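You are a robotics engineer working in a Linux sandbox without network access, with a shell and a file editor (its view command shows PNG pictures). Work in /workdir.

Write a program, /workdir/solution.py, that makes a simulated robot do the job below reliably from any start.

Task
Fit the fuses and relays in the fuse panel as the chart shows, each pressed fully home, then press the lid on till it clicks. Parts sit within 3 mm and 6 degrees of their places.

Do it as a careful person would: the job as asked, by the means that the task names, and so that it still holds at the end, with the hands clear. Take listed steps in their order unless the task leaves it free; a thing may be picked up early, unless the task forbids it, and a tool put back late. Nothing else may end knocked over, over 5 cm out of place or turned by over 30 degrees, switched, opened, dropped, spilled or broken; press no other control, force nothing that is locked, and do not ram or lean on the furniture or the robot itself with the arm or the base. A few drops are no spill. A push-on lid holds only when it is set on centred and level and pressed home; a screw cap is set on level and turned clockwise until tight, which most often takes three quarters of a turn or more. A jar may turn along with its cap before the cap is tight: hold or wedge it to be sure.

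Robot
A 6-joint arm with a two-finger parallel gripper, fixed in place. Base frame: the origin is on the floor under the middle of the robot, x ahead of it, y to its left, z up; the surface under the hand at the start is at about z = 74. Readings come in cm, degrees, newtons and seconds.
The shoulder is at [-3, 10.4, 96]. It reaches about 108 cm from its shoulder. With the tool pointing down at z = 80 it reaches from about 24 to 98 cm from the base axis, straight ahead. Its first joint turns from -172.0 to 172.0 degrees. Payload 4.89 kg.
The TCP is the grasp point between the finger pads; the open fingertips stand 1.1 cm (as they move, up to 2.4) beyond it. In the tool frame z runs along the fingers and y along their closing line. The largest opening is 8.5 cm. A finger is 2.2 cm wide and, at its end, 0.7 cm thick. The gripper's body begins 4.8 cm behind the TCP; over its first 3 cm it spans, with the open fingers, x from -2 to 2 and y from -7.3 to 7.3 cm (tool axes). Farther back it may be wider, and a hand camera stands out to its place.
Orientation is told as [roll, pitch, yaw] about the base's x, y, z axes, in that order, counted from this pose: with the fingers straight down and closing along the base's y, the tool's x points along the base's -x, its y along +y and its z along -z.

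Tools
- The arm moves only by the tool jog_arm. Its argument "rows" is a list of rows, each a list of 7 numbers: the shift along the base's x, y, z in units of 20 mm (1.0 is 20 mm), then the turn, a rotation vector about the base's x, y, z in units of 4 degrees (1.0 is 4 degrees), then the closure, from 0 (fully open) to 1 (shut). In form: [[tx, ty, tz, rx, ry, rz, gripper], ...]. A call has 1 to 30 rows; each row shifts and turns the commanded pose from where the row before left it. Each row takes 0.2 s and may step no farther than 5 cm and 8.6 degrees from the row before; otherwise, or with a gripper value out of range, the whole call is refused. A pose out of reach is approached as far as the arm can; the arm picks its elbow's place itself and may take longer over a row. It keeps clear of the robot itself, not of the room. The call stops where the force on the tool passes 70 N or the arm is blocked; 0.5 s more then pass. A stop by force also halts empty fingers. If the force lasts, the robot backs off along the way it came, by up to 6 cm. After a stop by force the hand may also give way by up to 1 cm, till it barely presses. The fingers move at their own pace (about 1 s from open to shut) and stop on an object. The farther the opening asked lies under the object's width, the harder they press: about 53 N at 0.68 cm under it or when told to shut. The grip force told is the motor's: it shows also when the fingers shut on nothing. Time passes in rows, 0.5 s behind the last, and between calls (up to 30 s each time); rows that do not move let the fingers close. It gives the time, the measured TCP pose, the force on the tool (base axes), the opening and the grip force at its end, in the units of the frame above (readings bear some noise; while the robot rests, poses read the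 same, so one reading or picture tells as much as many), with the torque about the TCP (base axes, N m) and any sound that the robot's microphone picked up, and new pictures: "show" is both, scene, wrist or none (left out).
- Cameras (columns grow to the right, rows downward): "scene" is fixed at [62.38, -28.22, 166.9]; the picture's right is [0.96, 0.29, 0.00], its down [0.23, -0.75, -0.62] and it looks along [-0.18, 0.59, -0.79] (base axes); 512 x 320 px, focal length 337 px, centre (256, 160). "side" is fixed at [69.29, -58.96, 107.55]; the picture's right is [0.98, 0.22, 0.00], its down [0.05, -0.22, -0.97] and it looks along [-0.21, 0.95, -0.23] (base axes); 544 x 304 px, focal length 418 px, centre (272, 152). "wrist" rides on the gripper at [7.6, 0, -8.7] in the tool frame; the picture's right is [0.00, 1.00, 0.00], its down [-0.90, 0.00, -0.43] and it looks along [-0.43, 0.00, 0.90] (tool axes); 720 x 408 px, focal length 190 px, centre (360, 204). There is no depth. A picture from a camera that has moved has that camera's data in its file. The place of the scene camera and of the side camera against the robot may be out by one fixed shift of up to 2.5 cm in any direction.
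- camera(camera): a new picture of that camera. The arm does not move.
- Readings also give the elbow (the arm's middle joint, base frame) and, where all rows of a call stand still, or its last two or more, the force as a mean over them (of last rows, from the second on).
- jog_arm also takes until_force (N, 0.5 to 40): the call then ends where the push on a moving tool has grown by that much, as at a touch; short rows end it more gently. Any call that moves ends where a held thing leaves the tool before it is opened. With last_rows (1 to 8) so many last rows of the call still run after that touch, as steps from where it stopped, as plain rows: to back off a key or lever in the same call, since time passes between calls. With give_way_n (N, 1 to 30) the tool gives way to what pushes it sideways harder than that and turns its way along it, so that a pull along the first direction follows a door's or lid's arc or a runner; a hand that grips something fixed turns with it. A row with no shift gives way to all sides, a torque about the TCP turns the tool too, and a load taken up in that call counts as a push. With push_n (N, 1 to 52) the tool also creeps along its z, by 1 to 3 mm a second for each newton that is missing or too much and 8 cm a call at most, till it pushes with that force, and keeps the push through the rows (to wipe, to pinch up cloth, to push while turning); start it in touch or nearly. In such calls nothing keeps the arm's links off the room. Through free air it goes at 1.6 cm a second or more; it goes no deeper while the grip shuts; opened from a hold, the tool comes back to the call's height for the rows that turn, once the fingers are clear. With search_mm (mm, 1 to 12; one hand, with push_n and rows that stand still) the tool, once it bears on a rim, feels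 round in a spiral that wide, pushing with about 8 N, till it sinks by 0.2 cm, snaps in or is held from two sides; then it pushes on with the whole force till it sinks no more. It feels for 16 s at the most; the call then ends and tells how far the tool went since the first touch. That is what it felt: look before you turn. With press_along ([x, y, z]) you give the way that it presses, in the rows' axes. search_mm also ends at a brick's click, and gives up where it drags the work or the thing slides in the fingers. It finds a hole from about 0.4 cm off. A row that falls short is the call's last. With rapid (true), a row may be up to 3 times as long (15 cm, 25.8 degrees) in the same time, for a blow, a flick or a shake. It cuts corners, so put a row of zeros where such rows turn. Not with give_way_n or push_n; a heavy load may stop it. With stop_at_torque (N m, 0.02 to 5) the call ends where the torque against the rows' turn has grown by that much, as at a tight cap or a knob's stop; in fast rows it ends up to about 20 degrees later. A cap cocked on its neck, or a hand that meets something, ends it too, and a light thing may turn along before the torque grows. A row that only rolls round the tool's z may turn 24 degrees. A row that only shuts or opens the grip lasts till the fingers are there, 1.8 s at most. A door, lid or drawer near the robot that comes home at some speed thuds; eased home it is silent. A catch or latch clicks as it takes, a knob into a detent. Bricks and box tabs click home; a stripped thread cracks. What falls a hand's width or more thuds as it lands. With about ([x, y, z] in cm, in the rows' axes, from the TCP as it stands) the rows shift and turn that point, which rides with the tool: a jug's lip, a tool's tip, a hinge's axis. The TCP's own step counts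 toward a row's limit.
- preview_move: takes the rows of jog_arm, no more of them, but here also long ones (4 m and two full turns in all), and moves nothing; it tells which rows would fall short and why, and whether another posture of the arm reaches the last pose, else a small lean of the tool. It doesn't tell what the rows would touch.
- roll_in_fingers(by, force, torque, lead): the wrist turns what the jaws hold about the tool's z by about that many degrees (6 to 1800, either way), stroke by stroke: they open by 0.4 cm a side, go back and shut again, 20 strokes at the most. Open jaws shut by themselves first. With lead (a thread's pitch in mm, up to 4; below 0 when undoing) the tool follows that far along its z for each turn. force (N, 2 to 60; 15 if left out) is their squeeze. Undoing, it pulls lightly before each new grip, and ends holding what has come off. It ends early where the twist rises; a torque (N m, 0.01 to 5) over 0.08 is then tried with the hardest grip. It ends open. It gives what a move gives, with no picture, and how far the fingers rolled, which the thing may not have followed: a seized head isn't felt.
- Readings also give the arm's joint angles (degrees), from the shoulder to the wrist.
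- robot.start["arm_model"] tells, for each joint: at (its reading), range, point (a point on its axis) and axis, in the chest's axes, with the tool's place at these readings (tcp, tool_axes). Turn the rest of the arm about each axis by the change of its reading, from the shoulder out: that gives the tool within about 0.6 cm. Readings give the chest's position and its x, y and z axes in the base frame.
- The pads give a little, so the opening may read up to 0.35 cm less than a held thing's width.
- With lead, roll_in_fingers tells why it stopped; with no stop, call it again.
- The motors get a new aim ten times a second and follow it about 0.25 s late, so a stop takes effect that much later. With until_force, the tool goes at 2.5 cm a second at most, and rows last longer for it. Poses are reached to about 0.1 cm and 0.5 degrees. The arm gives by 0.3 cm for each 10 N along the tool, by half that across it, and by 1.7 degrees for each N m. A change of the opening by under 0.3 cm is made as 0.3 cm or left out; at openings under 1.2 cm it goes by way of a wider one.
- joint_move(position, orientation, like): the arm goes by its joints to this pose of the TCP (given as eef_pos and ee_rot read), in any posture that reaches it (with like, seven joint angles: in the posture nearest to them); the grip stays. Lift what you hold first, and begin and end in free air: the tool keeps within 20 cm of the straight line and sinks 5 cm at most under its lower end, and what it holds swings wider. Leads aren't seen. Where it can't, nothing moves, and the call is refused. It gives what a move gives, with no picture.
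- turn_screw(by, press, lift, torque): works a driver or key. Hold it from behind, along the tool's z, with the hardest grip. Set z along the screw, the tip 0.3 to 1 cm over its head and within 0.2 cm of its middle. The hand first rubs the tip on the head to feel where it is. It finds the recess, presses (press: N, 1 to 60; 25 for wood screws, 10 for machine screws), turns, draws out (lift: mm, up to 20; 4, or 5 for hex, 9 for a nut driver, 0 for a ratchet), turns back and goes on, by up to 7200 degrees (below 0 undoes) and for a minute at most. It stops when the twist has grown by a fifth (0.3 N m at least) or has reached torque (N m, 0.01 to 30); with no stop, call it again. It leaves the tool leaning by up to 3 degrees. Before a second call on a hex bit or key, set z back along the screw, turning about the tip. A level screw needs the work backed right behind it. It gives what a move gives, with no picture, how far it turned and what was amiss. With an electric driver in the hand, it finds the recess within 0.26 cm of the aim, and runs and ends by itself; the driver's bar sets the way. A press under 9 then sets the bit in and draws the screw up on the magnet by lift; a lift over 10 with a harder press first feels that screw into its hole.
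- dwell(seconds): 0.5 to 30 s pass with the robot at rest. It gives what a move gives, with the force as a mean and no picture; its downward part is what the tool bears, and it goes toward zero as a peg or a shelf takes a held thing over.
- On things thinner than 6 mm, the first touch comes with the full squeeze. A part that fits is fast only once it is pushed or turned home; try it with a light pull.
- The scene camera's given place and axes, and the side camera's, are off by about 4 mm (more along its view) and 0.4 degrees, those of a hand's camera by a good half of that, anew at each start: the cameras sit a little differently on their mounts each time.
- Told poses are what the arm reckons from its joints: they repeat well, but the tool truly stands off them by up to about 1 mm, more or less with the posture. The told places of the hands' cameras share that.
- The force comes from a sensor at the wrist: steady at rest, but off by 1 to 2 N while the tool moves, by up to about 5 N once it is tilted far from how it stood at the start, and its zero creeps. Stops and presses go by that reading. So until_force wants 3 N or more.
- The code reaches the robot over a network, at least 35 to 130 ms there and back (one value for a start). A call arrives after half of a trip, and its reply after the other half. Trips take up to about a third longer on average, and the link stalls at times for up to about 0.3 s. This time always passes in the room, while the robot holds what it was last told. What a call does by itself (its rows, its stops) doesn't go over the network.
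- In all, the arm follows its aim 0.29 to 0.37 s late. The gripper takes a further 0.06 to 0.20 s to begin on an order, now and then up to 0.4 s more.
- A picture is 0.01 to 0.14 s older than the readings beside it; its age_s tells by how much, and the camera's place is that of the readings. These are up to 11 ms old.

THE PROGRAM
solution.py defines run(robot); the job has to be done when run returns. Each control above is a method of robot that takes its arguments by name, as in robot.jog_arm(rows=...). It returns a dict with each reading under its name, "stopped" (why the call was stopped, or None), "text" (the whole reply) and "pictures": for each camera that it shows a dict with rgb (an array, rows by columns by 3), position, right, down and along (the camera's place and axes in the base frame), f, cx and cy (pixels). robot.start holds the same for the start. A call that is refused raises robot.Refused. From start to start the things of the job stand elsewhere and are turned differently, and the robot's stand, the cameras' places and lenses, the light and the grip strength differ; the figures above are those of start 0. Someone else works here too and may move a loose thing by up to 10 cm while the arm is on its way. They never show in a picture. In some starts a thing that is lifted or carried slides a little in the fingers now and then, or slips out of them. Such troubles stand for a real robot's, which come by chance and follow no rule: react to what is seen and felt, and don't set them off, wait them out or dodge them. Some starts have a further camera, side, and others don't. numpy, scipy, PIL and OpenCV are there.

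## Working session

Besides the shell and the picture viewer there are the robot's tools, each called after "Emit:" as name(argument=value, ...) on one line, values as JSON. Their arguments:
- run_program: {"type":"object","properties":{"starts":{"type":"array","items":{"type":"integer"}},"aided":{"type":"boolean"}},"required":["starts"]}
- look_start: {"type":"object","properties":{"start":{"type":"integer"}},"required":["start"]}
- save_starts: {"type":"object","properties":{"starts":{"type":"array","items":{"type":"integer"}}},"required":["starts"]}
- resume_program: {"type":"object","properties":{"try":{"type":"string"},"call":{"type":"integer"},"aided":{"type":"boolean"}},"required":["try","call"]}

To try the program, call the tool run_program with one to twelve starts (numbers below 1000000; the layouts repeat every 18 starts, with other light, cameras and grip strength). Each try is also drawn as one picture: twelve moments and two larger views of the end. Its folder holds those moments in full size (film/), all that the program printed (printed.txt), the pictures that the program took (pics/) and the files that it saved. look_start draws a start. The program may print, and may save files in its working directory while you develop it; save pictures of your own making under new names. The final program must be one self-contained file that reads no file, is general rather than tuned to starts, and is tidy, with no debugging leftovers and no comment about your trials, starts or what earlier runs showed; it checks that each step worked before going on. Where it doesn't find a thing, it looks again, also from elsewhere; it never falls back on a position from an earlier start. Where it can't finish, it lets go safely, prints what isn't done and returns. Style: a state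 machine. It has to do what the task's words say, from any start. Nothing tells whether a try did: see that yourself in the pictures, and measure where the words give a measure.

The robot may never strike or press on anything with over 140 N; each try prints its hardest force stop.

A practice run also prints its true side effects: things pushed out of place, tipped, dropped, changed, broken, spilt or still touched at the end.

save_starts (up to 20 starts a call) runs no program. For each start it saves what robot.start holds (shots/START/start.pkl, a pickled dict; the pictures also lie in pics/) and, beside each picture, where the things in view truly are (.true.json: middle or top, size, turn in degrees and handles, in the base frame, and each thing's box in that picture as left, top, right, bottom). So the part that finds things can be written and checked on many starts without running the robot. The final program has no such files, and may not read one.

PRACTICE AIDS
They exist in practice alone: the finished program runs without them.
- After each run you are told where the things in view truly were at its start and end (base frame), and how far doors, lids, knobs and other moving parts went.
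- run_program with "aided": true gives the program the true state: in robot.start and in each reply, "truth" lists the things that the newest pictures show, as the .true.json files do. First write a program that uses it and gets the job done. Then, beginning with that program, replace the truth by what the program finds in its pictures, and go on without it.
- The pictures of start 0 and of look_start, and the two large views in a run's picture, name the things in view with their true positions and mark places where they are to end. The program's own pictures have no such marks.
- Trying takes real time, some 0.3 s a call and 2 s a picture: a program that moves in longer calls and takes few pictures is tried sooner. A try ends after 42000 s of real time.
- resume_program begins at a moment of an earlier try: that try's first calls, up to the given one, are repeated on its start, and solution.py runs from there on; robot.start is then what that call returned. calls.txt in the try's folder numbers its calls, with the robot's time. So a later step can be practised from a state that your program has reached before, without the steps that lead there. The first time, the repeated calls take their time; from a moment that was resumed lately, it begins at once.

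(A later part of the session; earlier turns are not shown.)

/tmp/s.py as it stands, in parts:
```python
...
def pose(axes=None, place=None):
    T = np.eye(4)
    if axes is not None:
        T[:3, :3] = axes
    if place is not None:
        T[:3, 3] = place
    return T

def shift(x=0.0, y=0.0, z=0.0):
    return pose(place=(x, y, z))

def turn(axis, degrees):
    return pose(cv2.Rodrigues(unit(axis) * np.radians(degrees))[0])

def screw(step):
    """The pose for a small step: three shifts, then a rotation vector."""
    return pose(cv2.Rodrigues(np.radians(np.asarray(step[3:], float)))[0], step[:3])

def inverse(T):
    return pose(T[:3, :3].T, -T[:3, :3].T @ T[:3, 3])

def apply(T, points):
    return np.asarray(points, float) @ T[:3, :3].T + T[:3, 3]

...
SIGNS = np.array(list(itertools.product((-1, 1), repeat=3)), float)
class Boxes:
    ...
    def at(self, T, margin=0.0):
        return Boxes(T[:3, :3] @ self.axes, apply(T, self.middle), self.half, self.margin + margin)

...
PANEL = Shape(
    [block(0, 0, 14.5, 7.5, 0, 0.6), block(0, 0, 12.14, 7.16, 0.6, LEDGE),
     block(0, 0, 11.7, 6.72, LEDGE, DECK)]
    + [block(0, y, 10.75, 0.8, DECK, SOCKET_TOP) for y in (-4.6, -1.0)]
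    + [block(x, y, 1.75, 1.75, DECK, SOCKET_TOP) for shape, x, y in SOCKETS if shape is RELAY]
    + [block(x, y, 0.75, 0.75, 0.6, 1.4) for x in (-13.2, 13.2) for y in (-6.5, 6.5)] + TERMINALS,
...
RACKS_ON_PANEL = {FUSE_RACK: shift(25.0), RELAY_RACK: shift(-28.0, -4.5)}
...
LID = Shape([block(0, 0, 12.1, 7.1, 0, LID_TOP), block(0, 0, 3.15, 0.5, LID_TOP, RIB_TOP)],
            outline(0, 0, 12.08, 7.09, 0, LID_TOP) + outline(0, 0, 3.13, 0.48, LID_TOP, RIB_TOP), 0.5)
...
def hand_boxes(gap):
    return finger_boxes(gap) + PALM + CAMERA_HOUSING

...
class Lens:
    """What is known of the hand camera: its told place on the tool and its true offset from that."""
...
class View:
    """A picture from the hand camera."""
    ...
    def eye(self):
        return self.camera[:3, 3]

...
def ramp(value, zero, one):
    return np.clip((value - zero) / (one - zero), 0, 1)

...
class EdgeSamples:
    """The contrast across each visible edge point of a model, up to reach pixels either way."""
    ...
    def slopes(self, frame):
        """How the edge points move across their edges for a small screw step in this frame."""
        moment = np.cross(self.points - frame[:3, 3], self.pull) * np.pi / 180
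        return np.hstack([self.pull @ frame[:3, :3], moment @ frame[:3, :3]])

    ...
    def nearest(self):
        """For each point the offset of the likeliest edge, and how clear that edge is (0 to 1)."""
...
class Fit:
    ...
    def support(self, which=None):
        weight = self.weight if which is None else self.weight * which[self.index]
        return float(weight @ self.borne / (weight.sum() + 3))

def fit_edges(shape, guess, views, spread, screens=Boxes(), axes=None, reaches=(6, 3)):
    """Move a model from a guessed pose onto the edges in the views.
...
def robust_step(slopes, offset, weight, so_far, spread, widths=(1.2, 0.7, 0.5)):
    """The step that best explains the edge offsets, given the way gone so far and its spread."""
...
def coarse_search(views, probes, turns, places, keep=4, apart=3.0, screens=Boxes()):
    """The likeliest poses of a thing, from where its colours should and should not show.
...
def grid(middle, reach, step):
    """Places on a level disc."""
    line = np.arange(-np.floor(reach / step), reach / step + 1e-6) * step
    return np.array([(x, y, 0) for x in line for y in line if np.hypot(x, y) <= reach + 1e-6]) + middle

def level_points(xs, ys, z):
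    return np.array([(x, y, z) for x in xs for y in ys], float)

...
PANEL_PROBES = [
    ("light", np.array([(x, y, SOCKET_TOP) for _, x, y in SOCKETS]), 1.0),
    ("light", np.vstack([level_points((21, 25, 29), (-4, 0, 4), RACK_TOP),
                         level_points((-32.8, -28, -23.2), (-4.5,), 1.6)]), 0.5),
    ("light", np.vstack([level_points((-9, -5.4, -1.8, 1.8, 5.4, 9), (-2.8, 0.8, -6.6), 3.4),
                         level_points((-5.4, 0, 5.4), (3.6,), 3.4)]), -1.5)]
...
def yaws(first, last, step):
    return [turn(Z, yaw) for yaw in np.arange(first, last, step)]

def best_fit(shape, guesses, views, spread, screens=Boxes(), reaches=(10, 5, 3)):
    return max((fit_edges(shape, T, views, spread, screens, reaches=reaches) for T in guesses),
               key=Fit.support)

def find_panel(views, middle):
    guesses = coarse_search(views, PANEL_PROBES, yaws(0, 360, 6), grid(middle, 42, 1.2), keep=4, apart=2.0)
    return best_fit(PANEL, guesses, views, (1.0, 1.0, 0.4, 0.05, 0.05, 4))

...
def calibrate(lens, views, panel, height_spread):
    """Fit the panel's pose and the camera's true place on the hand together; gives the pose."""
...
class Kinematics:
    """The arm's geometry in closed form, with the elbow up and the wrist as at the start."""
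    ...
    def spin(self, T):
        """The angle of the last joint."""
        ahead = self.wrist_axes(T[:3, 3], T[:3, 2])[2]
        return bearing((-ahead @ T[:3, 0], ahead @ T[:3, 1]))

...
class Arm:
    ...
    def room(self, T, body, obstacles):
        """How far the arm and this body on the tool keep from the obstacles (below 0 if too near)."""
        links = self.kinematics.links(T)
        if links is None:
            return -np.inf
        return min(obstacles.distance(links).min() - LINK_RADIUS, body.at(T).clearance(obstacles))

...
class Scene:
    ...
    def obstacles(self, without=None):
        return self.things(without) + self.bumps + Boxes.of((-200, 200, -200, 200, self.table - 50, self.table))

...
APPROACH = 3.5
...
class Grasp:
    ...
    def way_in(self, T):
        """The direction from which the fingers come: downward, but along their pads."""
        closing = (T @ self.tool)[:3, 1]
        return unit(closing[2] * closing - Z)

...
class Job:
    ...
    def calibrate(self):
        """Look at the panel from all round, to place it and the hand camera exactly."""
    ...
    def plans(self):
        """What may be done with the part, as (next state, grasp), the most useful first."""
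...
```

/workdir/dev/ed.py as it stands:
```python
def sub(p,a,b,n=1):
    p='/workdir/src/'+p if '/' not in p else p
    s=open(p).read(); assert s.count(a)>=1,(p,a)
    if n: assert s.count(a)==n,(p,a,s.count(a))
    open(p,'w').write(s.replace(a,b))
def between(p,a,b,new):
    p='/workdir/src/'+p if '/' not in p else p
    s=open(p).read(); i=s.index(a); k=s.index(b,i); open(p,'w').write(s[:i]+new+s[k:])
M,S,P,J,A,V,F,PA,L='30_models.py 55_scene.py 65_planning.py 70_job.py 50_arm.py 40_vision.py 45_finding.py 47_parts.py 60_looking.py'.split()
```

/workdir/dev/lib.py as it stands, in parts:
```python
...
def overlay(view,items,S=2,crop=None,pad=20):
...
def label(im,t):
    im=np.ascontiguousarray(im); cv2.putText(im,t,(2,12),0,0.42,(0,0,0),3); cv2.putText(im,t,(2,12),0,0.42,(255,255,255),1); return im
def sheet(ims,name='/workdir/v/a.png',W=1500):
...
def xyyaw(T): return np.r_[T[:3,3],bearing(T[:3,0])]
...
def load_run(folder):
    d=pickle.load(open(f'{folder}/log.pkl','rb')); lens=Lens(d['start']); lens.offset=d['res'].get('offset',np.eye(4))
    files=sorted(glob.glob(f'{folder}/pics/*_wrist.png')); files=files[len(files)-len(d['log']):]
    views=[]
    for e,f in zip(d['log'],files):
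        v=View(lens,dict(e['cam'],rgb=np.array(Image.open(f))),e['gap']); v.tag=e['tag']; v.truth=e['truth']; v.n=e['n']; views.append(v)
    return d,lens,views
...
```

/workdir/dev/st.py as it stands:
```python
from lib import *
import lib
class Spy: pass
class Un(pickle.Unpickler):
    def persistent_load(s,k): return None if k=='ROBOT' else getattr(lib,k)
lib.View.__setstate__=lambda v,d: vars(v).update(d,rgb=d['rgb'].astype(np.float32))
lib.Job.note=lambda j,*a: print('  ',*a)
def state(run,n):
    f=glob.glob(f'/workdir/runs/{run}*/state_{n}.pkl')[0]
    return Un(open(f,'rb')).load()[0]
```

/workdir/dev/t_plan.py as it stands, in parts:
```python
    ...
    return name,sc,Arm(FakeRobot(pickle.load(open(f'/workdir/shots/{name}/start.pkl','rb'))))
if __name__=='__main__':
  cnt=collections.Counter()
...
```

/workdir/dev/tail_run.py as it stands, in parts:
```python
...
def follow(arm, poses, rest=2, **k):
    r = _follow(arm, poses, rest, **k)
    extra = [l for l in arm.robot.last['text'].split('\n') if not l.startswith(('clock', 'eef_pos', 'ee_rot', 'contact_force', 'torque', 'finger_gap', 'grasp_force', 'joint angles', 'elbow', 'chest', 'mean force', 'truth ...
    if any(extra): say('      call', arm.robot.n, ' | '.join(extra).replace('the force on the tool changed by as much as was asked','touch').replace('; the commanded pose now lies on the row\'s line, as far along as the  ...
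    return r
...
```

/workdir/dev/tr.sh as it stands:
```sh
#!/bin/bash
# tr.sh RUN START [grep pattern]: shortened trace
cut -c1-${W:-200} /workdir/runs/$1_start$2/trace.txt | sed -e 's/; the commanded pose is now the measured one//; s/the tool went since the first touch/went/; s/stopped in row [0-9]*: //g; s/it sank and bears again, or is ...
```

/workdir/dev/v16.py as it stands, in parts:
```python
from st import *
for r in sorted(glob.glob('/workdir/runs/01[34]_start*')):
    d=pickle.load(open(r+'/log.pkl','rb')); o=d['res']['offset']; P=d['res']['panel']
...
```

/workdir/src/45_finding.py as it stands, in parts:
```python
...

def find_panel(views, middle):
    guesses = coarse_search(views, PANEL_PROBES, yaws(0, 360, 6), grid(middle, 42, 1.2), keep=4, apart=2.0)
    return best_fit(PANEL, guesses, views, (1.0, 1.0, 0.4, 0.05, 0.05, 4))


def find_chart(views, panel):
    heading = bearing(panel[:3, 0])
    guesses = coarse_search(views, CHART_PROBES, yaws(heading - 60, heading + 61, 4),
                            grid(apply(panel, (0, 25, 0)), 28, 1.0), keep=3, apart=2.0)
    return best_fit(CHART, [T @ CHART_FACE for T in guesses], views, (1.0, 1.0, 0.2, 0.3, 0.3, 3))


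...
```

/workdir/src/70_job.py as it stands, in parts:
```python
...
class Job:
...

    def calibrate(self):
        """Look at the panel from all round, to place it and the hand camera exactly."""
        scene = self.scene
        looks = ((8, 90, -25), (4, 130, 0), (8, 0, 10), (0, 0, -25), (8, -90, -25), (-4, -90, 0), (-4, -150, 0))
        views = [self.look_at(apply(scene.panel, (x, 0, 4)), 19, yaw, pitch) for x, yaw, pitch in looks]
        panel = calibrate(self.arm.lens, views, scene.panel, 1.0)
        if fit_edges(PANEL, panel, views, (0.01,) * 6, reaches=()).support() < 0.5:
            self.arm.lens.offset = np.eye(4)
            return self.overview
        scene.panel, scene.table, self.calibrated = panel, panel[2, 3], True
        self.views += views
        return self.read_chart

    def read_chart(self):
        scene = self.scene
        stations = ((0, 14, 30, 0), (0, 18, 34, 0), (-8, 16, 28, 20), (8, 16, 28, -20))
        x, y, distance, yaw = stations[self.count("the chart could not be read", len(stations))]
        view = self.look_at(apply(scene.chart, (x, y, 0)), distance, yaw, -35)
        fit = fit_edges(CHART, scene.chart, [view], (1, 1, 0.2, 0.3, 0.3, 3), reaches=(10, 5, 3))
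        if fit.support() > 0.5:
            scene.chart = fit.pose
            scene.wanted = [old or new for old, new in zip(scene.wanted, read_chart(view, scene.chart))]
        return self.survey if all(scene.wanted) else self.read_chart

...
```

View /workdir/v/a.png

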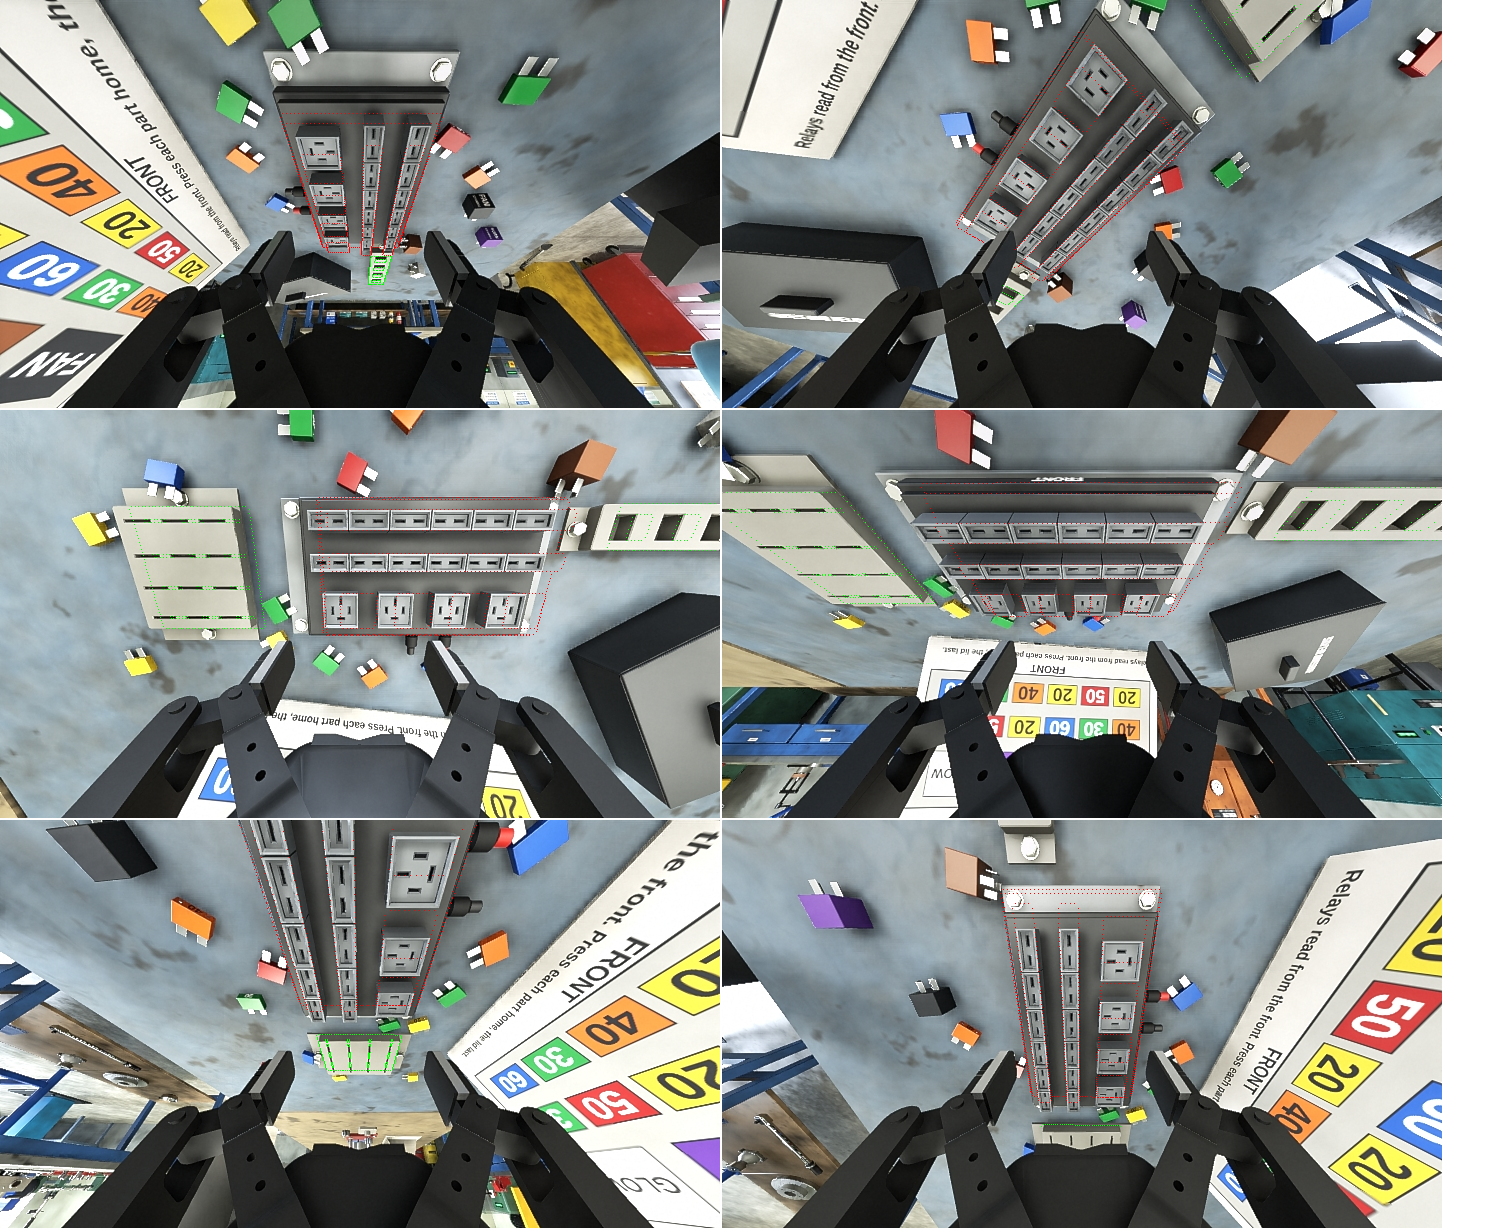

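```bash
cd /workdir/dev && cat > t_cal.py <<'E'
from lib import *
import multiprocessing as mp
cv2.setNumThreads(1)
def load(r):
    d=pickle.load(open(f'{r}/log.pkl','rb')); lens=Lens(d['start'])
    files=sorted(glob.glob(f'{r}/pics/*_wrist.png')); files=files[len(files)-len(d['log']):]
    V=[View(lens,dict(e['cam'],rgb=np.array(Image.open(f))),e['gap']) for e,f in list(zip(d['log'],files))[:10]]
    return d,lens,V
def one(r):
    d,lens,V=load(r); t=time.time()
    foot=Kinematics(d['start']).base*(1,1,0)+74*Z
    p=find_panel(V[:3],foot+apply(turn(Z,25),(62,0,0))); t1=time.time()
    P=calibrate(lens,V[3:],p.pose,1.0); o=lens.offset
    cross_=abs(PANEL.ways[:,1])>.9
    f=fit_edges(PANEL,P,V[3:],(0.01,)*6,reaches=())
    per=[fit_edges(PANEL,P,[v],(0.001,)*6,reaches=()).support() for v in V[3:]]
    return f"{r[-11:]} ov {p.support():.2f} {p.support(cross_):.2f} {apply(inverse(P),p.pose[:3,3])} -> {xyyaw(P)} off {o[:3,3]} sup {f.support():.2f} {f.support(cross_):.2f} min {min(per):.2f} t {t1-t:.1f} {time.time()-t1:.1f}"
def work(rs,q): q.put([one(r) for r in rs])
if __name__=='__main__':
  R=sorted(sum([glob.glob(f'/workdir/runs/{a}') for a in sys.argv[1:] or ['01[34]_start*']],[]))
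  q=mp.Queue(); ps=[mp.Process(target=work,args=(R[k::2],q)) for k in (0,1)]; [p.start() for p in ps]
  print('\n'.join(sorted(q.get()+q.get())))
E
export OMP_NUM_THREADS=1 OPENBLAS_NUM_THREADS=1; python3 t_cal.py
```

```text
/013_start0 ov 0.74 0.65 [ 0.06 -0.06  0.17] -> [ 52.95  39.57  74.03 -44.99] off [-0.01 -0.09  0.39] sup 0.78 0.75 min 0.73 t 1.5 0.7
/013_start1 ov 0.65 0.74 [-0.29 -0.    0.14] -> [ 56.6   29.03  74.09 -45.06] off [-0.32 -0.   -0.02] sup 0.85 0.78 min 0.80 t 1.3 0.7
/013_start2 ov 0.73 0.35 [-0.76 -0.42  0.  ] -> [ 56.58  43.08  74.01 -45.04] off [ 0.05  0.22 -0.17] sup 0.83 0.77 min 0.79 t 1.1 0.7
/013_start3 ov 0.81 0.81 [ 0.13  0.08 -0.34] -> [ 67.3   32.51  74.08 -45.13] off [ 0.04 -0.01 -0.19] sup 0.85 0.79 min 0.81 t 1.2 0.7
/013_start5 ov 0.76 0.84 [ 0.03  0.01 -0.08] -> [ 60.13  25.57  74.05 -45.07] off [-0.03 -0.03 -0.1 ] sup 0.86 0.81 min 0.83 t 1.2 0.7
/013_start8 ov 0.64 0.61 [-0.26 -0.23  0.09] -> [ 70.67  36.02  74.01 -44.89] off [-0.03  0.06  0.21] sup 0.74 0.75 min 0.71 t 1.2 0.8
/014_start4 ov 0.87 0.76 [-0.06  0.2  -0.2 ] -> [ 52.98  39.61  74.04 -45.08] off [-0.11  0.02 -0.08] sup 0.84 0.80 min 0.82 t 1.2 0.7
/014_start6 ov 0.73 0.51 [ 0.27 -0.1   0.07] -> [ 67.04  25.39  73.94 -44.89] off [ 0.11 -0.12  0.4 ] sup 0.82 0.72 min 0.79 t 1.4 1.0
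/014_start7 ov 0.78 0.75 [ 0.07  0.03 -0.04] -> [ 60.15  32.51  74.06 -45.04] off [ 0.23 -0.02 -0.13] sup 0.76 0.77 min 0.67 t 1.9 0.7
/014_start9 ov 0.69 0.61 [ 0.08 -0.1  -0.43] -> [ 53.15  32.56  74.11 -45.02] off [-0.11  0.29 -0.05] sup 0.79 0.78 min 0.75 t 1.5 0.7
014_start10 ov 0.85 0.75 [ 0.23  0.32 -0.29] -> [ 67.13  32.53  74.02 -45.09] off [ 0.21 -0.05 -0.18] sup 0.83 0.80 min 0.75 t 1.1 0.7
014_start11 ov 0.76 0.80 [ 0.45 -0.2   0.05] -> [ 67.11  32.58  73.59 -44.99] off [ 0.38 -0.06  0.06] sup 0.74 0.68 min 0.43 t 1.1 0.7
014_start12 ov 0.78 0.77 [-0.09 -0.04  0.59] -> [ 60.12  25.4   74.04 -45.08] off [ 0.14 -0.21  0.56] sup 0.76 0.75 min 0.73 t 1.1 0.7
014_start13 ov 0.73 0.48 [-0.    0.14 -0.35] -> [ 55.24  44.48  74.05 -44.96] off [ 0.04  0.14 -0.2 ] sup 0.66 0.25 min 0.61 t 1.1 0.7
014_start14 ov 0.82 0.84 [-0.01  0.09 -0.03] -> [ 63.58  21.95  74.08 -44.92] off [-0.07 -0.09 -0.01] sup 0.84 0.81 min 0.81 t 1.1 0.7
014_start15 ov 0.77 0.77 [ 0.14 -0.03  0.01] -> [ 53.02  39.58  74.11 -44.95] off [ 0.05 -0.15  0.07] sup 0.76 0.75 min 0.67 t 1.1 0.9
014_start18 ov 0.72 0.78 [-0.04 -0.38  0.39] -> [ 53.02  39.52  74.03 -45.05] off [-0.12 -0.01  0.3 ] sup 0.82 0.79 min 0.79 t 1.3 1.0
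014_start26 ov 0.66 0.73 [ 0.05 -0.05 -0.94] -> [ 71.94  36.12  74.12 -45.44] off [-0.38  0.5  -0.48] sup 0.48 0.44 min 0.28 t 1.3 1.3
```

```bash
cd /workdir/dev && python3 - <<'E'
from ed import *
between(F,"def find_panel","def find_chart",'''def panel_support(fit):
    """How well a fit of the panel is borne out, both along and across its rows."""
    across = abs(PANEL.ways[:, 1]) > 0.9
    return min(fit.support(across), fit.support(~across))


def fit_panel(guess, views, steps, spread):
    """The best fit of the panel from a guess that is shifted by each of the steps."""
    return max((fit_edges(PANEL, guess @ shift(*step), views, spread, reaches=(8, 5, 3)) for step in steps),
               key=panel_support)


def find_panel(views, middle):
    spread = (1.0, 1.0, 0.6, 0.05, 0.05, 4)
    guesses = coarse_search(views, PANEL_PROBES, yaws(0, 360, 6), grid(middle, 42, 1.2), keep=4, apart=2.0)
    rough = best_fit(PANEL, guesses, views, spread).pose
    return fit_panel(rough, views, level_points(np.arange(-3.6, 3.7, 0.9), (0,), 0), spread)


''')
between(F,"def calibrate","def read_chart",'''def calibrate(lens, views, panel):
    """Fit the panel's pose and the camera's true place on the hand together; gives the pose.

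    In each round the panel is first fitted to every view alone, which tells which edge is which.
    """
    things = {PANEL: np.eye(4), **RACKS_ON_PANEL}
    spread = np.array([2, 2, 1, 0.02, 0.02, 2, 0.3, 0.3, 0.5, 0.3, 0.3, 0.3])
    lens.offset, gone = np.eye(4), np.zeros(12)
    for scatter in (0.9, 0.4):
        steps = scatter * np.vstack([np.zeros(3), np.eye(3), -np.eye(3), 2 * X, -2 * X, 0.7 * SIGNS])
        alone = [fit_panel(panel, [view], steps, (0.8, 0.8, 0.6, 0.3, 0.3, 1.5)) for view in views]
        for sweep in range(5):
            rows = []
            for (view, own), (shape, relative) in itertools.product(zip(views, alone), things.items()):
                if sweep > 0 or shape is PANEL:
                    T = panel if sweep else own.pose
                    edges = EdgeSamples(shape, T @ relative, view, PANEL.solid.at(T), 2.5)
                    offset, clear = edges.nearest()
                    offset += ((edges.points - apply(panel @ relative, shape.points[edges.index])) * edges.pull).sum(1)
                    weight = 0.1 * clear * edges.weight * (1 if sweep else ramp(panel_support(own), 0.3, 0.7))
                    rows.append(np.c_[edges.slopes(panel), -edges.slopes(view.camera), offset, weight])
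            rows = np.vstack(rows)
            step = robust_step(rows[:, :12], rows[:, 12], rows[:, 13], gone, spread, (20, 5, 1.2, 0.7, 0.5))
            panel, lens.offset, gone = panel @ screw(step[:6]), lens.offset @ screw(step[6:]), gone + step
    return panel


''')
sub('/workdir/dev/t_cal.py',"p.pose,1.0)","p.pose)")
sub('/workdir/dev/t_cal.py',"fit_edges(PANEL,P,[v],(0.001,)*6,reaches=()).support()","panel_support(fit_edges(PANEL,P,[v],(0.001,)*6,reaches=()))")
E
export OMP_NUM_THREADS=1 OPENBLAS_NUM_THREADS=1; python3 t_cal.py
```

```text
/013_start0 ov 0.74 0.67 [ 0.05 -0.09  0.2 ] -> [ 52.95  39.57  74.03 -44.99] off [-0.01 -0.1   0.39] sup 0.78 0.75 min 0.69 t 2.5 10.3
/013_start1 ov 0.71 0.82 [-0.26 -0.25  0.06] -> [ 56.6   29.03  74.09 -45.06] off [-0.32 -0.01 -0.02] sup 0.85 0.78 min 0.67 t 2.7 10.3
/013_start2 ov 0.87 0.80 [-0.03 -0.32 -0.12] -> [ 56.58  43.08  74.01 -45.03] off [ 0.05  0.22 -0.17] sup 0.83 0.78 min 0.70 t 2.2 11.3
/013_start3 ov 0.81 0.80 [ 0.12  0.09 -0.36] -> [ 67.3   32.51  74.08 -45.14] off [ 0.04 -0.01 -0.2 ] sup 0.85 0.79 min 0.72 t 2.4 10.5
/013_start5 ov 0.76 0.84 [ 0.04  0.01 -0.08] -> [ 60.13  25.57  74.05 -45.07] off [-0.03 -0.03 -0.1 ] sup 0.86 0.81 min 0.73 t 2.4 10.3
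/013_start8 ov 0.64 0.62 [-0.25 -0.25  0.11] -> [ 70.67  36.02  74.01 -44.89] off [-0.03  0.05  0.21] sup 0.74 0.75 min 0.70 t 2.6 10.1
/014_start4 ov 0.87 0.76 [-0.06  0.2  -0.2 ] -> [ 52.98  39.61  74.04 -45.08] off [-0.11  0.02 -0.08] sup 0.84 0.80 min 0.70 t 2.2 9.7
/014_start6 ov 0.76 0.62 [-0.06 -0.21  0.21] -> [ 67.04  25.39  73.94 -44.88] off [ 0.11 -0.13  0.39] sup 0.82 0.73 min 0.65 t 3.1 10.8
/014_start7 ov 0.78 0.75 [ 0.07  0.04 -0.04] -> [ 60.15  32.51  74.06 -45.05] off [ 0.23 -0.02 -0.13] sup 0.76 0.77 min 0.66 t 2.3 10.8
/014_start9 ov 0.70 0.62 [ 0.08 -0.1  -0.42] -> [ 53.15  32.56  74.11 -45.02] off [-0.11  0.28 -0.05] sup 0.79 0.78 min 0.70 t 2.4 11.8
014_start10 ov 0.85 0.75 [ 0.24  0.34 -0.31] -> [ 67.11  32.53  74.04 -44.98] off [ 0.23 -0.04 -0.2 ] sup 0.86 0.80 min 0.68 t 2.3 11.3
014_start11 ov 0.76 0.80 [ 0.47 -0.24 -0.4 ] -> [ 67.11  32.61  74.04 -45.03] off [ 0.39  0.05 -0.39] sup 0.84 0.78 min 0.69 t 2.8 13.1
014_start12 ov 0.78 0.77 [-0.09 -0.04  0.6 ] -> [ 60.12  25.4   74.04 -45.07] off [ 0.14 -0.21  0.56] sup 0.76 0.75 min 0.70 t 4.0 11.1
014_start13 ov 0.87 0.76 [ 0.09  0.16 -0.4 ] -> [ 56.48  43.24  74.07 -44.92] off [ 0.04  0.18 -0.23] sup 0.86 0.82 min 0.77 t 2.3 10.8
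014_start14 ov 0.82 0.84 [-0.01  0.09 -0.03] -> [ 63.58  21.94  74.08 -44.92] off [-0.07 -0.09 -0.01] sup 0.84 0.81 min 0.73 t 2.3 10.7
014_start15 ov 0.77 0.77 [ 0.14 -0.03  0.  ] -> [ 53.02  39.58  74.11 -44.94] off [ 0.05 -0.15  0.07] sup 0.76 0.75 min 0.64 t 2.2 10.6
014_start18 ov 0.72 0.78 [-0.04 -0.38  0.4 ] -> [ 53.02  39.52  74.03 -45.05] off [-0.12 -0.01  0.3 ] sup 0.82 0.79 min 0.71 t 2.1 11.1
014_start26 ov 0.66 0.72 [ 0.89  0.9  -0.9 ] -> [ 70.69  36.1   74.01 -45.08] off [ 0.36 -0.32 -0.82] sup 0.83 0.77 min 0.60 t 2.2 9.7
```

```bash
cd /workdir && W=200 dev/tr.sh 014 26 | grep -A6 "inspect red fuse set [01] mv 0" | head -36; W=200 dev/tr.sh 014 26 | grep -B4 -A5 " drag green" | grep -v "call .* touch"| head -60
```

```text
99 pic 38 t 242.4 inspect red fuse set 0 mv 0
 refit 1 1.0 1.0 [16.55 3.04 0.44] [0.09 1. 0. ]
101 pic 39 t 245.9 take red fuse set 0 mv 0
 refit 2 1.0 1.0 [16.55 3.05 0.44] [0.09 1. 0. ]
 grasp lay 2 4.63 0.67 0.0
108 pic 40 t 261.8 lay red fuse set 0 mv 1
 hold [-0.02 -0.03 0.08] [0.02 0.02 -0.01] 1.02 3.39
--
273 pic 76 t 670.9 inspect red fuse set 0 mv 0
 refit 1 0.97 0.97 [12.4 14.17 0.45] [-0.24 0.97 0. ]
275 pic 77 t 674.3 take red fuse set 0 mv 0
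 blocked: no free way
275 pic 77 t 674.3 recover red fuse set 0 mv 0
276 pic 77 t 676.8 choose
276 pic 77 t 676.8 inspect red fuse set 1 mv 0
 refit 2 0.99 0.97 [12.4 14.18 0.45] [-0.23 0.97 0. ]
280 pic 79 t 684.1 take red fuse set 1 mv 0
 blocked: no free way
280 pic 79 t 684.1 recover red fuse set 1 mv 0
281 pic 79 t 686.7 choose
281 pic 79 t 686.7 inspect red fuse set 2 mv 0
661 pic 155 t 1659.2 choose
661 pic 155 t 1659.2 inspect green fuse set 1 mv 0
 refit 2 0.94 0.94 [34.15 18.81 0.45] [-0.73 0.68 0. ]
665 pic 157 t 1666.3 take green fuse set 1 mv 0
665 pic 157 t 1666.3 drag green fuse set 2 mv 0
 drag [-2. -3.46 0. ] 48.0
671 pic 157 t 1685.6 choose
671 pic 157 t 1685.6 inspect green fuse set 2 mv 0
 refit 2 0.97 0.99 [35.07 15.05 0.45] [-0.74 0.68 0. ]
676 pic 159 t 1697.9 take green fuse set 2 mv 0
676 pic 159 t 1697.9 drag green fuse set 3 mv 0
 drag [-1.04 -3.86 0. ] 32.0
681 pic 159 t 1713.4 choose
681 pic 159 t 1713.4 inspect yellow fuse set 0 mv 0
 refit 1 0.99 0.99 [37.47 0.13 0.44] [-0.77 -0.63 -0. ]
--
732 pic 172 t 1828.6 choose
732 pic 172 t 1828.6 inspect green fuse set 3 mv 0
 refit 2 0.96 0.96 [37.09 11.73 0.44] [-0.74 0.68 0. ]
736 pic 174 t 1838.6 take green fuse set 3 mv 0
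736 pic 174 t 1838.6 drag green fuse set 4 mv 0
 drag [-9.9 -9.9 0. ] 32.0
742 pic 174 t 1857.8 choose
742 pic 174 t 1857.8 inspect green fuse set 4 mv 0
 refit 2 0.95 0.95 [37.19 -1.93 0.43] [-0.74 0.67 0. ]
```

```bash
cd /workdir/dev && cat > v17.py <<'E'
from st import *
j=state('014_start26',273); arm,scene=j.arm,j.scene
P=scene.panel
c=apply(P,(12.4,14.17,.45))
part=j.part=min(scene.parts,key=lambda p:np.linalg.norm(p.middle-c))
pu,g=next(j.plans()); print(pu.__name__,g.axis,g.opening)
goal=shift(*-APPROACH*g.way_in(part.pose))@part.pose@g.tool
print(goal, arm.kinematics.spin(goal))
obs=scene.obstacles()
for gap in (8.5,g.opening):
  body=hand_boxes(gap)
  print(gap,[round(arm.room(shift(z=h)@goal,body,obs),1) for h in (-3.5,0,2,4,6,8,12,16,20)])
E
python3 v17.py
```

```text
lay 0 4.12
[[-0.53 -0.85 -0.   89.49]
 [-0.85  0.53 -0.   37.3 ]
 [ 0.   -0.   -1.   79.92]
 [ 0.    0.    0.    1.  ]] -42.5622529925176
8.5 [np.float64(0.1), np.float64(1.8), 2.0, -inf, -inf, -inf, -inf, -inf, -inf]
4.12 [np.float64(0.2), np.float64(1.8), 2.0, -inf, -inf, -inf, -inf, -inf, -inf]
```

```bash
cd /workdir && grep -h PULL runs/014_start*/trace.txt | cut -c1-120; for k in 4 6 7 9 10 12 14 15 18; do dev/tr.sh 014 $k | grep -A12 " set_lid" | grep "touch \[.*\] *$\|sought\|pushed\|lid check" | grep -v call | tr '\n' ';' ; echo; done; echo; W=260 dev/tr.sh 014 10 | grep -B8 -A8 "70 N\|force on the tool passed\|passed" | head -50
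```

```text
    PULL True 0.0 [-0.56 -2.28  1.69] [ 0.6 -1.9 -2.1] heard: snap
    PULL True 0.0 [ 1.53 -1.29 -0.76] [ 4.2 -0.9 -3.7] heard: snap
    PULL True 0.0 [ 2.25 -3.39  0.22] [ 3.9 -3.2 -2.5] heard: snap
    PULL True 0.0 [-1.12 -1.54  0.92] [-0.8 -1.3 -3.6] heard: snap
    PULL True 0.0 [-0.66 -0.6   0.56] [ 0.5  0.4 -3.4] heard: snap
    PULL True 0.0 [-0.39 -4.25  1.6 ] [ 0.2 -1.6 -1.1] heard: snap
    PULL True 0.0 [-3.76  0.76  0.3 ] [ 0.2  0.  -2.7] heard: snap
    PULL True 0.0 [-2.14 -0.99  1.11] [ 0.2 -0.7 -3.8] heard: snap
    PULL True 0.0 [-5.42 -1.38  1.52] [-1.   0.7 -2.2] heard: snap
    PULL True 0.0 [-3.32 -0.25  1.18] [-0.8  0.3 -3.2] heard: snap
 touch [-0.09 0.01 0.02] ; pushed [-0.13 0.02 -0.16] [-2.9 -1.8 0.7] heard: snap; lid check 0.8 [0.05 -0.1 0. ] 0.77 True;
 touch [0.01 0.03 0.63] ; sought [-0.13 0.08 -0.04] [-0.17 -0.7 6.62] ; pushed [-0.18 0.13 -0.13] [-2.7 -1.7 3. ] heard: snap; lid check 0.81 [0.02 -0.02 -0.08] 0.24 True;
 touch [-0.07 0.04 0.58] ; sought [-0.19 0. 0.01] [-0.97 0.56 6.72] ; pushed [-0.16 -0.02 -0.31] [-5.3 -1.2 1.7] heard: snap; lid check 0.73 [0.02 -0.03 -0.06] 0.28 True;
 touch [-0.02 0.05 0.71] ; sought [-0.12 -0.03 0.02] [-1.72 -0.25 7.17] ; pushed [-0.14 -0.05 -0.09] [-3.5 -0.5 1.4] heard: snap; lid check 0.7 [0.04 -0.15 0.05] 0.95 True;
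 touch [0. -0.01 2.46] ; touch [-0.04 0.05 0. ] ; pushed [-0.07 0.06 -0.13] [-2.8 -3.8 2.5] heard: snap;
 touch [0.14 0.03 -0.01] ; pushed [0.24 0.02 -0.16] [0.1 -3.4 0.5] heard: snap; lid check 0.7 [0.01 -0.04 -0.07] 0.26 True;
 touch [0.04 0.03 -0.02] ; pushed [0.06 0.05 -0.17] [-0.2 -1.6 1.1] heard: snap; lid check 0.82 [0.03 -0.06 -0.03] 0.45 True;
 touch [0.01 0.02 -0. ] ; pushed [0.06 -0.01 -0.16] [-1.7 -0.9 1.8] heard: snap; lid check 0.7 [0.03 -0.07 -0.06] 0.53 True;
 touch [0.03 0.04 0.01] ; pushed [0.08 -0.02 -0.13] [-0.3 -3.8 1.5] heard: snap; lid check 0.77 [0.05 -0.06 -0.07] 0.42 True;

 mark 180
 call 181 went: [-0.11, -0.27, -0.46] | SANK [0.07 0.53 9.44]
 sought [0.01 -0.04 0.48] [0.07 0.53 9.44] 
 call 182 touch [-2.7 -1.7 4.2]
 pushed [-0. -0.05 0.38] [-2.7 -1.7 4.2] 
184 pic 48 t 461.6 confirm purple relay set 0 mv 2
 seated purple relay 0.73 0.3
 call 188 touch [0.3 -0.7 0.6]
 call 189 heard: snap | stops so far: 1, the hardest at 70 N | the force on the tool passed its limit at 70 N (the readings are from after the stop) [-2.81 -0.59 21.47]
 pressed 0.08 [-2.81 -0.59 21.47] heard: snap
 call 190 stops so far: 1, the hardest at 70 N [-0.32 -0.36 -0.07]
190 pic 49 t 473.3 choose
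190 pic 49 t 473.3 inspect blue fuse set 0 mv 0
 call 191 stops so far: 1, the hardest at 70 N [-0.1 -0.4 0.62]
 refit 1 0.89 0.92 [19.58 9.3 0.65] [-0.41 -0.9 0.15]
192 pic 50 t 477.6 take blue fuse set 0 mv 0
 call 193 stops so far: 1, the hardest at 70 N [0.27 -0.31 0.09]
 refit 2 0.81 0.7 [19.59 9.29 0.67] [-0.4 -0.9 0.15]
 call 195 stops so far: 1, the hardest at 70 N [-0.86 -0.17 -0.26]
 grasp stand 0 4.12 0.08 31.6
 call 196 stops so far: 1, the hardest at 70 N [-0.51 -0.75 -0.07]
 call 197 stops so far: 1, the hardest at 70 N [-0.6 -0.6 0.2]
 call 198 stops so far: 1, the hardest at 70 N [-0.61 -0.38 0.65]
 call 199 stops so far: 1, the hardest at 70 N [-0.9 -0.4 -0.4]
199 pic 51 t 493.4 stand blue fuse set 0 mv 1
 call 201 stops so far: 1, the hardest at 70 N [-0.25 0.61 -0.04]
 hold [0.12 -0.04 0.12] [0.01 -0. 0. ] 0.69 2.88
 line up [-0.02 -0.02 0.02] 0.94
 call 203 stops so far: 1, the hardest at 70 N [-0.43 0.08 -0.64]
 call 204 stops so far: 1, the hardest at 70 N | touch [-0.8 -0.2 0.3]
 rack [-0.05 -0.04 -0.16] [-0.8 -0.2 0.3]
 call 205 stops so far: 1, the hardest at 70 N [-0.44 -0.17 -0.33]
 call 206 stops so far: 1, the hardest at 70 N [-0.44 -0.21 -0.27]
 call 207 stops so far: 1, the hardest at 70 N [-0.57 0. -0.91]
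207 pic 52 t 510.9 choose
207 pic 52 t 510.9 inspect blue fuse set 0 mv 1
 call 208 stops so far: 1, the hardest at 70 N [-0.13 -0.6 0.3 ]
 refit 1 0.7 0.7 [21.34 -4.95 2.35] [0. 0. 1.]
209 pic 53 t 517.0 take blue fuse set 0 mv 1
 key 1
 call 210 stops so far: 1, the hardest at 70 N [0.33 -0.76 1.07]
 refit 2 0.69 0.67 [21.21 -5.09 2.73] [0. 0. 1.]
 key 1
 call 212 stops so far: 1, the hardest at 70 N [-0.33 -0.7 0.35]
 grasp insert 1 2.09 1.74 0.0
 call 213 stops so far: 1, the hardest at 70 N [0.66 -0.49 0.86]
 call 214 stops so far: 1, the hardest at 70 N [-0.2 -0.1 0.7]
 call 215 stops so far: 1, the hardest at 70 N [0.44 0.37 0.59]
 call 216 stops so far: 1, the hardest at 70 N [0.5 -0.8 0. ]
216 pic 54 t 533.8 insert blue fuse set 0 mv 2
```

```bash
cd /workdir && for k in 9 14 15; do echo == $k; dev/tr.sh 014 $k | awk '/check_panel/{p=1} /find_lid/{p=0} p' | awk '!/seated/ || $4<0.55 || $5>0.2 || $5=="None"' ; done; echo == 18; dev/tr.sh 014 18 | grep -B9 -A4 put_back; echo == 14; dev/tr.sh 014 14 | grep -A3 " survey" 
```

```text
== 9
819 pic 184 t 1964.4 check_panel brown relay set 0 mv 2
 seated black relay 0.54 0.08
 seated yellow fuse 0.63 0.37
823 pic 186 t 1971.3 confirm yellow fuse set 0 mv 2
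 call 827 touch [-0.4 -0.1 0.2]
 pressed -0.04 [-8.03 -2.15 38.23] 
829 pic 187 t 1986.5 choose
829 pic 187 t 1986.5 check_panel yellow fuse set 0 mv 2
== 14
864 pic 199 t 2061.0 check_panel yellow fuse set 0 mv 3
 seated yellow fuse 0.64 0.32
868 pic 201 t 2067.9 confirm yellow fuse set 0 mv 3
 call 872 touch [-0.7 -1.1 1.5]
 pressed -0.06 [-9.79 -3.37 38.51] 
874 pic 202 t 2082.5 choose
874 pic 202 t 2082.5 check_panel yellow fuse set 0 mv 3
 seated yellow fuse 0.63 0.27
== 15
843 pic 186 t 1920.6 check_panel orange fuse set 0 mv 2
 seated yellow fuse 0.63 0.32
847 pic 188 t 1927.5 confirm yellow fuse set 2 mv 5
 call 851 touch [-0.3 -0.4 0.6]
 pressed -0.02 [-7.52 -5.66 37.53] 
853 pic 189 t 1941.1 choose
853 pic 189 t 1941.1 check_panel yellow fuse set 2 mv 5
 seated yellow fuse 0.62 0.32
== 18
22 pic 11 t 50.9 survey
 lid 0.82 [-38.58 14.32 0.01]
38 pic 19 t 79.2 choose
38 pic 19 t 79.2 inspect red fuse set 0 mv 0
 refit 1 0.93 0.96 [15.66 0.2 0.61] [0.98 0.01 -0.19]
40 pic 20 t 102.0 take red fuse set 0 mv 0
 refit 2 0.92 0.94 [15.7 0.23 0.56] [0.99 -0. -0.15]
 grasp lay 0 4.12 1.19 1.79
47 pic 21 t 119.2 lay red fuse set 0 mv 1
47 pic 21 t 119.2 put_back red fuse set 0 mv 1
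52 pic 21 t 129.5 choose
52 pic 21 t 129.5 inspect red fuse set 1 mv 1
 refit 2 0.89 0.85 [15.66 0.19 0.63] [0.99 0. -0.16]
56 pic 23 t 138.5 take red fuse set 1 mv 1
== 14
22 pic 11 t 49.7 survey
 lid 0.2 [-25.8 17.18 0.08]
38 pic 19 t 78.3 choose
38 pic 19 t 78.3 inspect blue fuse set 0 mv 0
--
794 pic 179 t 1909.1 survey brown relay set 0 mv 3
 lid 0.18 [-26.12 16.79 0.02]
 found yellow fuse 0.91 [4. -18.]
814 pic 189 t 1944.3 choose
```

```bash
cd /workdir && sed -i 's/s\/stopped in row \[0-9\]\*: \/\/g;/s\/stopped in row [0-9]*: \/\/g; s\/stops so far: [0-9]*, the hardest at [0-9]* N *|* *\/\/;/' dev/tr.sh; sed -i "s/'truth', 'joints allow'/'truth', 'joints allow', 'stops so far'/" dev/tail_run.py; dev/tr.sh 014 10 | awk '/find_lid/{p=1} p' | grep -v "^ call [0-9]* \["; echo; dev/tr.sh 014 14 | grep "lid\|search\|dropped"; dev/tr.sh 014 14 | grep -B12 -A6 "search yellow"  | head -60
```

```text
864 pic 193 t 2172.2 find_lid green fuse set 0 mv 3
 lid refit 0.53
 lid 0.41 [-37.52 11.3 0.08]
 lid refit 0.56
 lid 0.64 [-40.5 7.93 0.1 ]
872 pic 197 t 2192.4 take_lid black lid set 0 mv 0
 lid hover 0.62 0.58 [0. -0. -0.01] 1 0 0.02
878 pic 198 t 2205.7 set_lid black lid set 0 mv 1
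 hold [-0.06 -0.01 0.08] [-0.41 -0.01 0.13] 0.6 1.2
 mark 881
 call 882 touch [0.9 -2. -1.1]
 touch [0. -0.01 2.46] 
 hold [-0.13 -0.01 -0. ] [-0.07 -0.32 -0.01] 0.57 1.2
 mark 886
 call 887 touch [1.1 -2.7 -1.5]
 touch [0.06 0.03 2.3 ] 
888 pic 200 t 2225.3 put_back black lid set 0 mv 1
 call 891 touch [0.6 -2.1 -0.7]
894 pic 200 t 2240.7 find_lid black lid set 1 mv 1
 lid refit 0.9
898 pic 202 t 2248.9 take_lid black lid set 1 mv 1
 lid hover 0.92 0.92 [-0.05 0. 0.01] 1 0 0.52
904 pic 203 t 2262.1 set_lid black lid set 1 mv 2
 hold [0.02 -0.01 0.07] [-0.22 -0.04 0.1 ] 0.84 1.2
 mark 907
 call 909 touch [0. -2. -0.2]
 touch [-0.04 0.05 0. ] 
 call 910 heard: snap | touch [-2.8 -3.8 2.5]
 pushed [-0.07 0.06 -0.13] [-2.8 -3.8 2.5] heard: snap
 call 912 touch [0.6 -1.9 -2.1]
 PULL True 0.0 [-0.56 -2.28 1.69] [0.6 -1.9 -2.1] heard: snap
915 pic 204 t 2286.4 check_lid black lid set 1 mv 2
 lid check 0.82 [0.02 -0.06 -0.04] 0.4 True
919 pic 206 t 2295.5 finish black lid set 1 mv 2

 lid 0.84 [-25.91 25.21 0.12]
 lid 0.2 [-25.8 17.18 0.08]
310 pic 76 t 746.8 dropped yellow fuse set 0 mv 1
311 pic 76 t 748.7 search yellow fuse set 0 mv 1
617 pic 140 t 1482.0 dropped green fuse set 0 mv 1
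618 pic 140 t 1484.0 search green fuse set 0 mv 1
 search 0.93 [27.58 -13.37 0.43]
 lid 0.18 [-26.12 16.79 0.02]
878 pic 204 t 2090.4 find_lid yellow fuse set 0 mv 3
 lid refit 0.9
882 pic 206 t 2101.3 take_lid black lid set 0 mv 0
 lid hover 0.87 0.85 [0.02 -0.04 -0.01] 1 0 0.21
888 pic 207 t 2117.7 set_lid black lid set 0 mv 1
899 pic 208 t 2143.0 check_lid black lid set 0 mv 1
 lid check 0.82 [0.03 -0.06 -0.03] 0.45 True
903 pic 210 t 2152.2 finish black lid set 0 mv 1
 seated purple relay 0.91 0.07
299 pic 74 t 718.9 choose
299 pic 74 t 718.9 inspect yellow fuse set 0 mv 0
 refit 1 1.02 1.03 [13.16 11.42 0.45] [1. 0.08 -0. ]
301 pic 75 t 722.4 take yellow fuse set 0 mv 0
 refit 2 0.86 0.74 [13.18 11.43 0.44] [1. 0.09 -0. ]
 grasp stand 0 3.67 -1.13 40.0
308 pic 76 t 740.3 stand yellow fuse set 0 mv 1
 call 309 the held thing left the tool [0.6 -1. 0.3]
 blocked: the held thing left the tool
309 pic 76 t 745.9 recover yellow fuse set 0 mv 1
310 pic 76 t 746.8 dropped yellow fuse set 0 mv 1
311 pic 76 t 748.7 search yellow fuse set 0 mv 1
317 pic 79 t 762.4 choose
317 pic 79 t 762.4 inspect white relay set 0 mv 0
 refit 2 0.85 0.83 [-11.26 -13.7 1.39] [0.89 0.46 0. ]
321 pic 81 t 770.8 take white relay set 0 mv 0
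 refit 3 0.86 0.92 [-11.28 -13.69 1.39] [0.89 0.45 0. ]
 grasp lay 0 4.0 1.77 0.0
```

```bash
cd /workdir/dev && cat > v18.py <<'E'
from st import *
ims=[]
d,lens,V=load_run('/workdir/runs/014_start14'); j=state('014_start14',38); L=j.scene.lid.pose
for i in (11,12,18,204): ims.append(label(overlay(V[i],[(LID,L,(0,0,255))],S=1),str(i)))
d,lens,V=load_run('/workdir/runs/014_start10'); j=state('014_start10',864); L=j.scene.lid.pose
for i in (193,194): ims.append(label(overlay(V[i],[(LID,L,(0,0,255))],S=1),str(i)))
sheet(ims)
E
python3 v18.py
```

```text
(no output)
```

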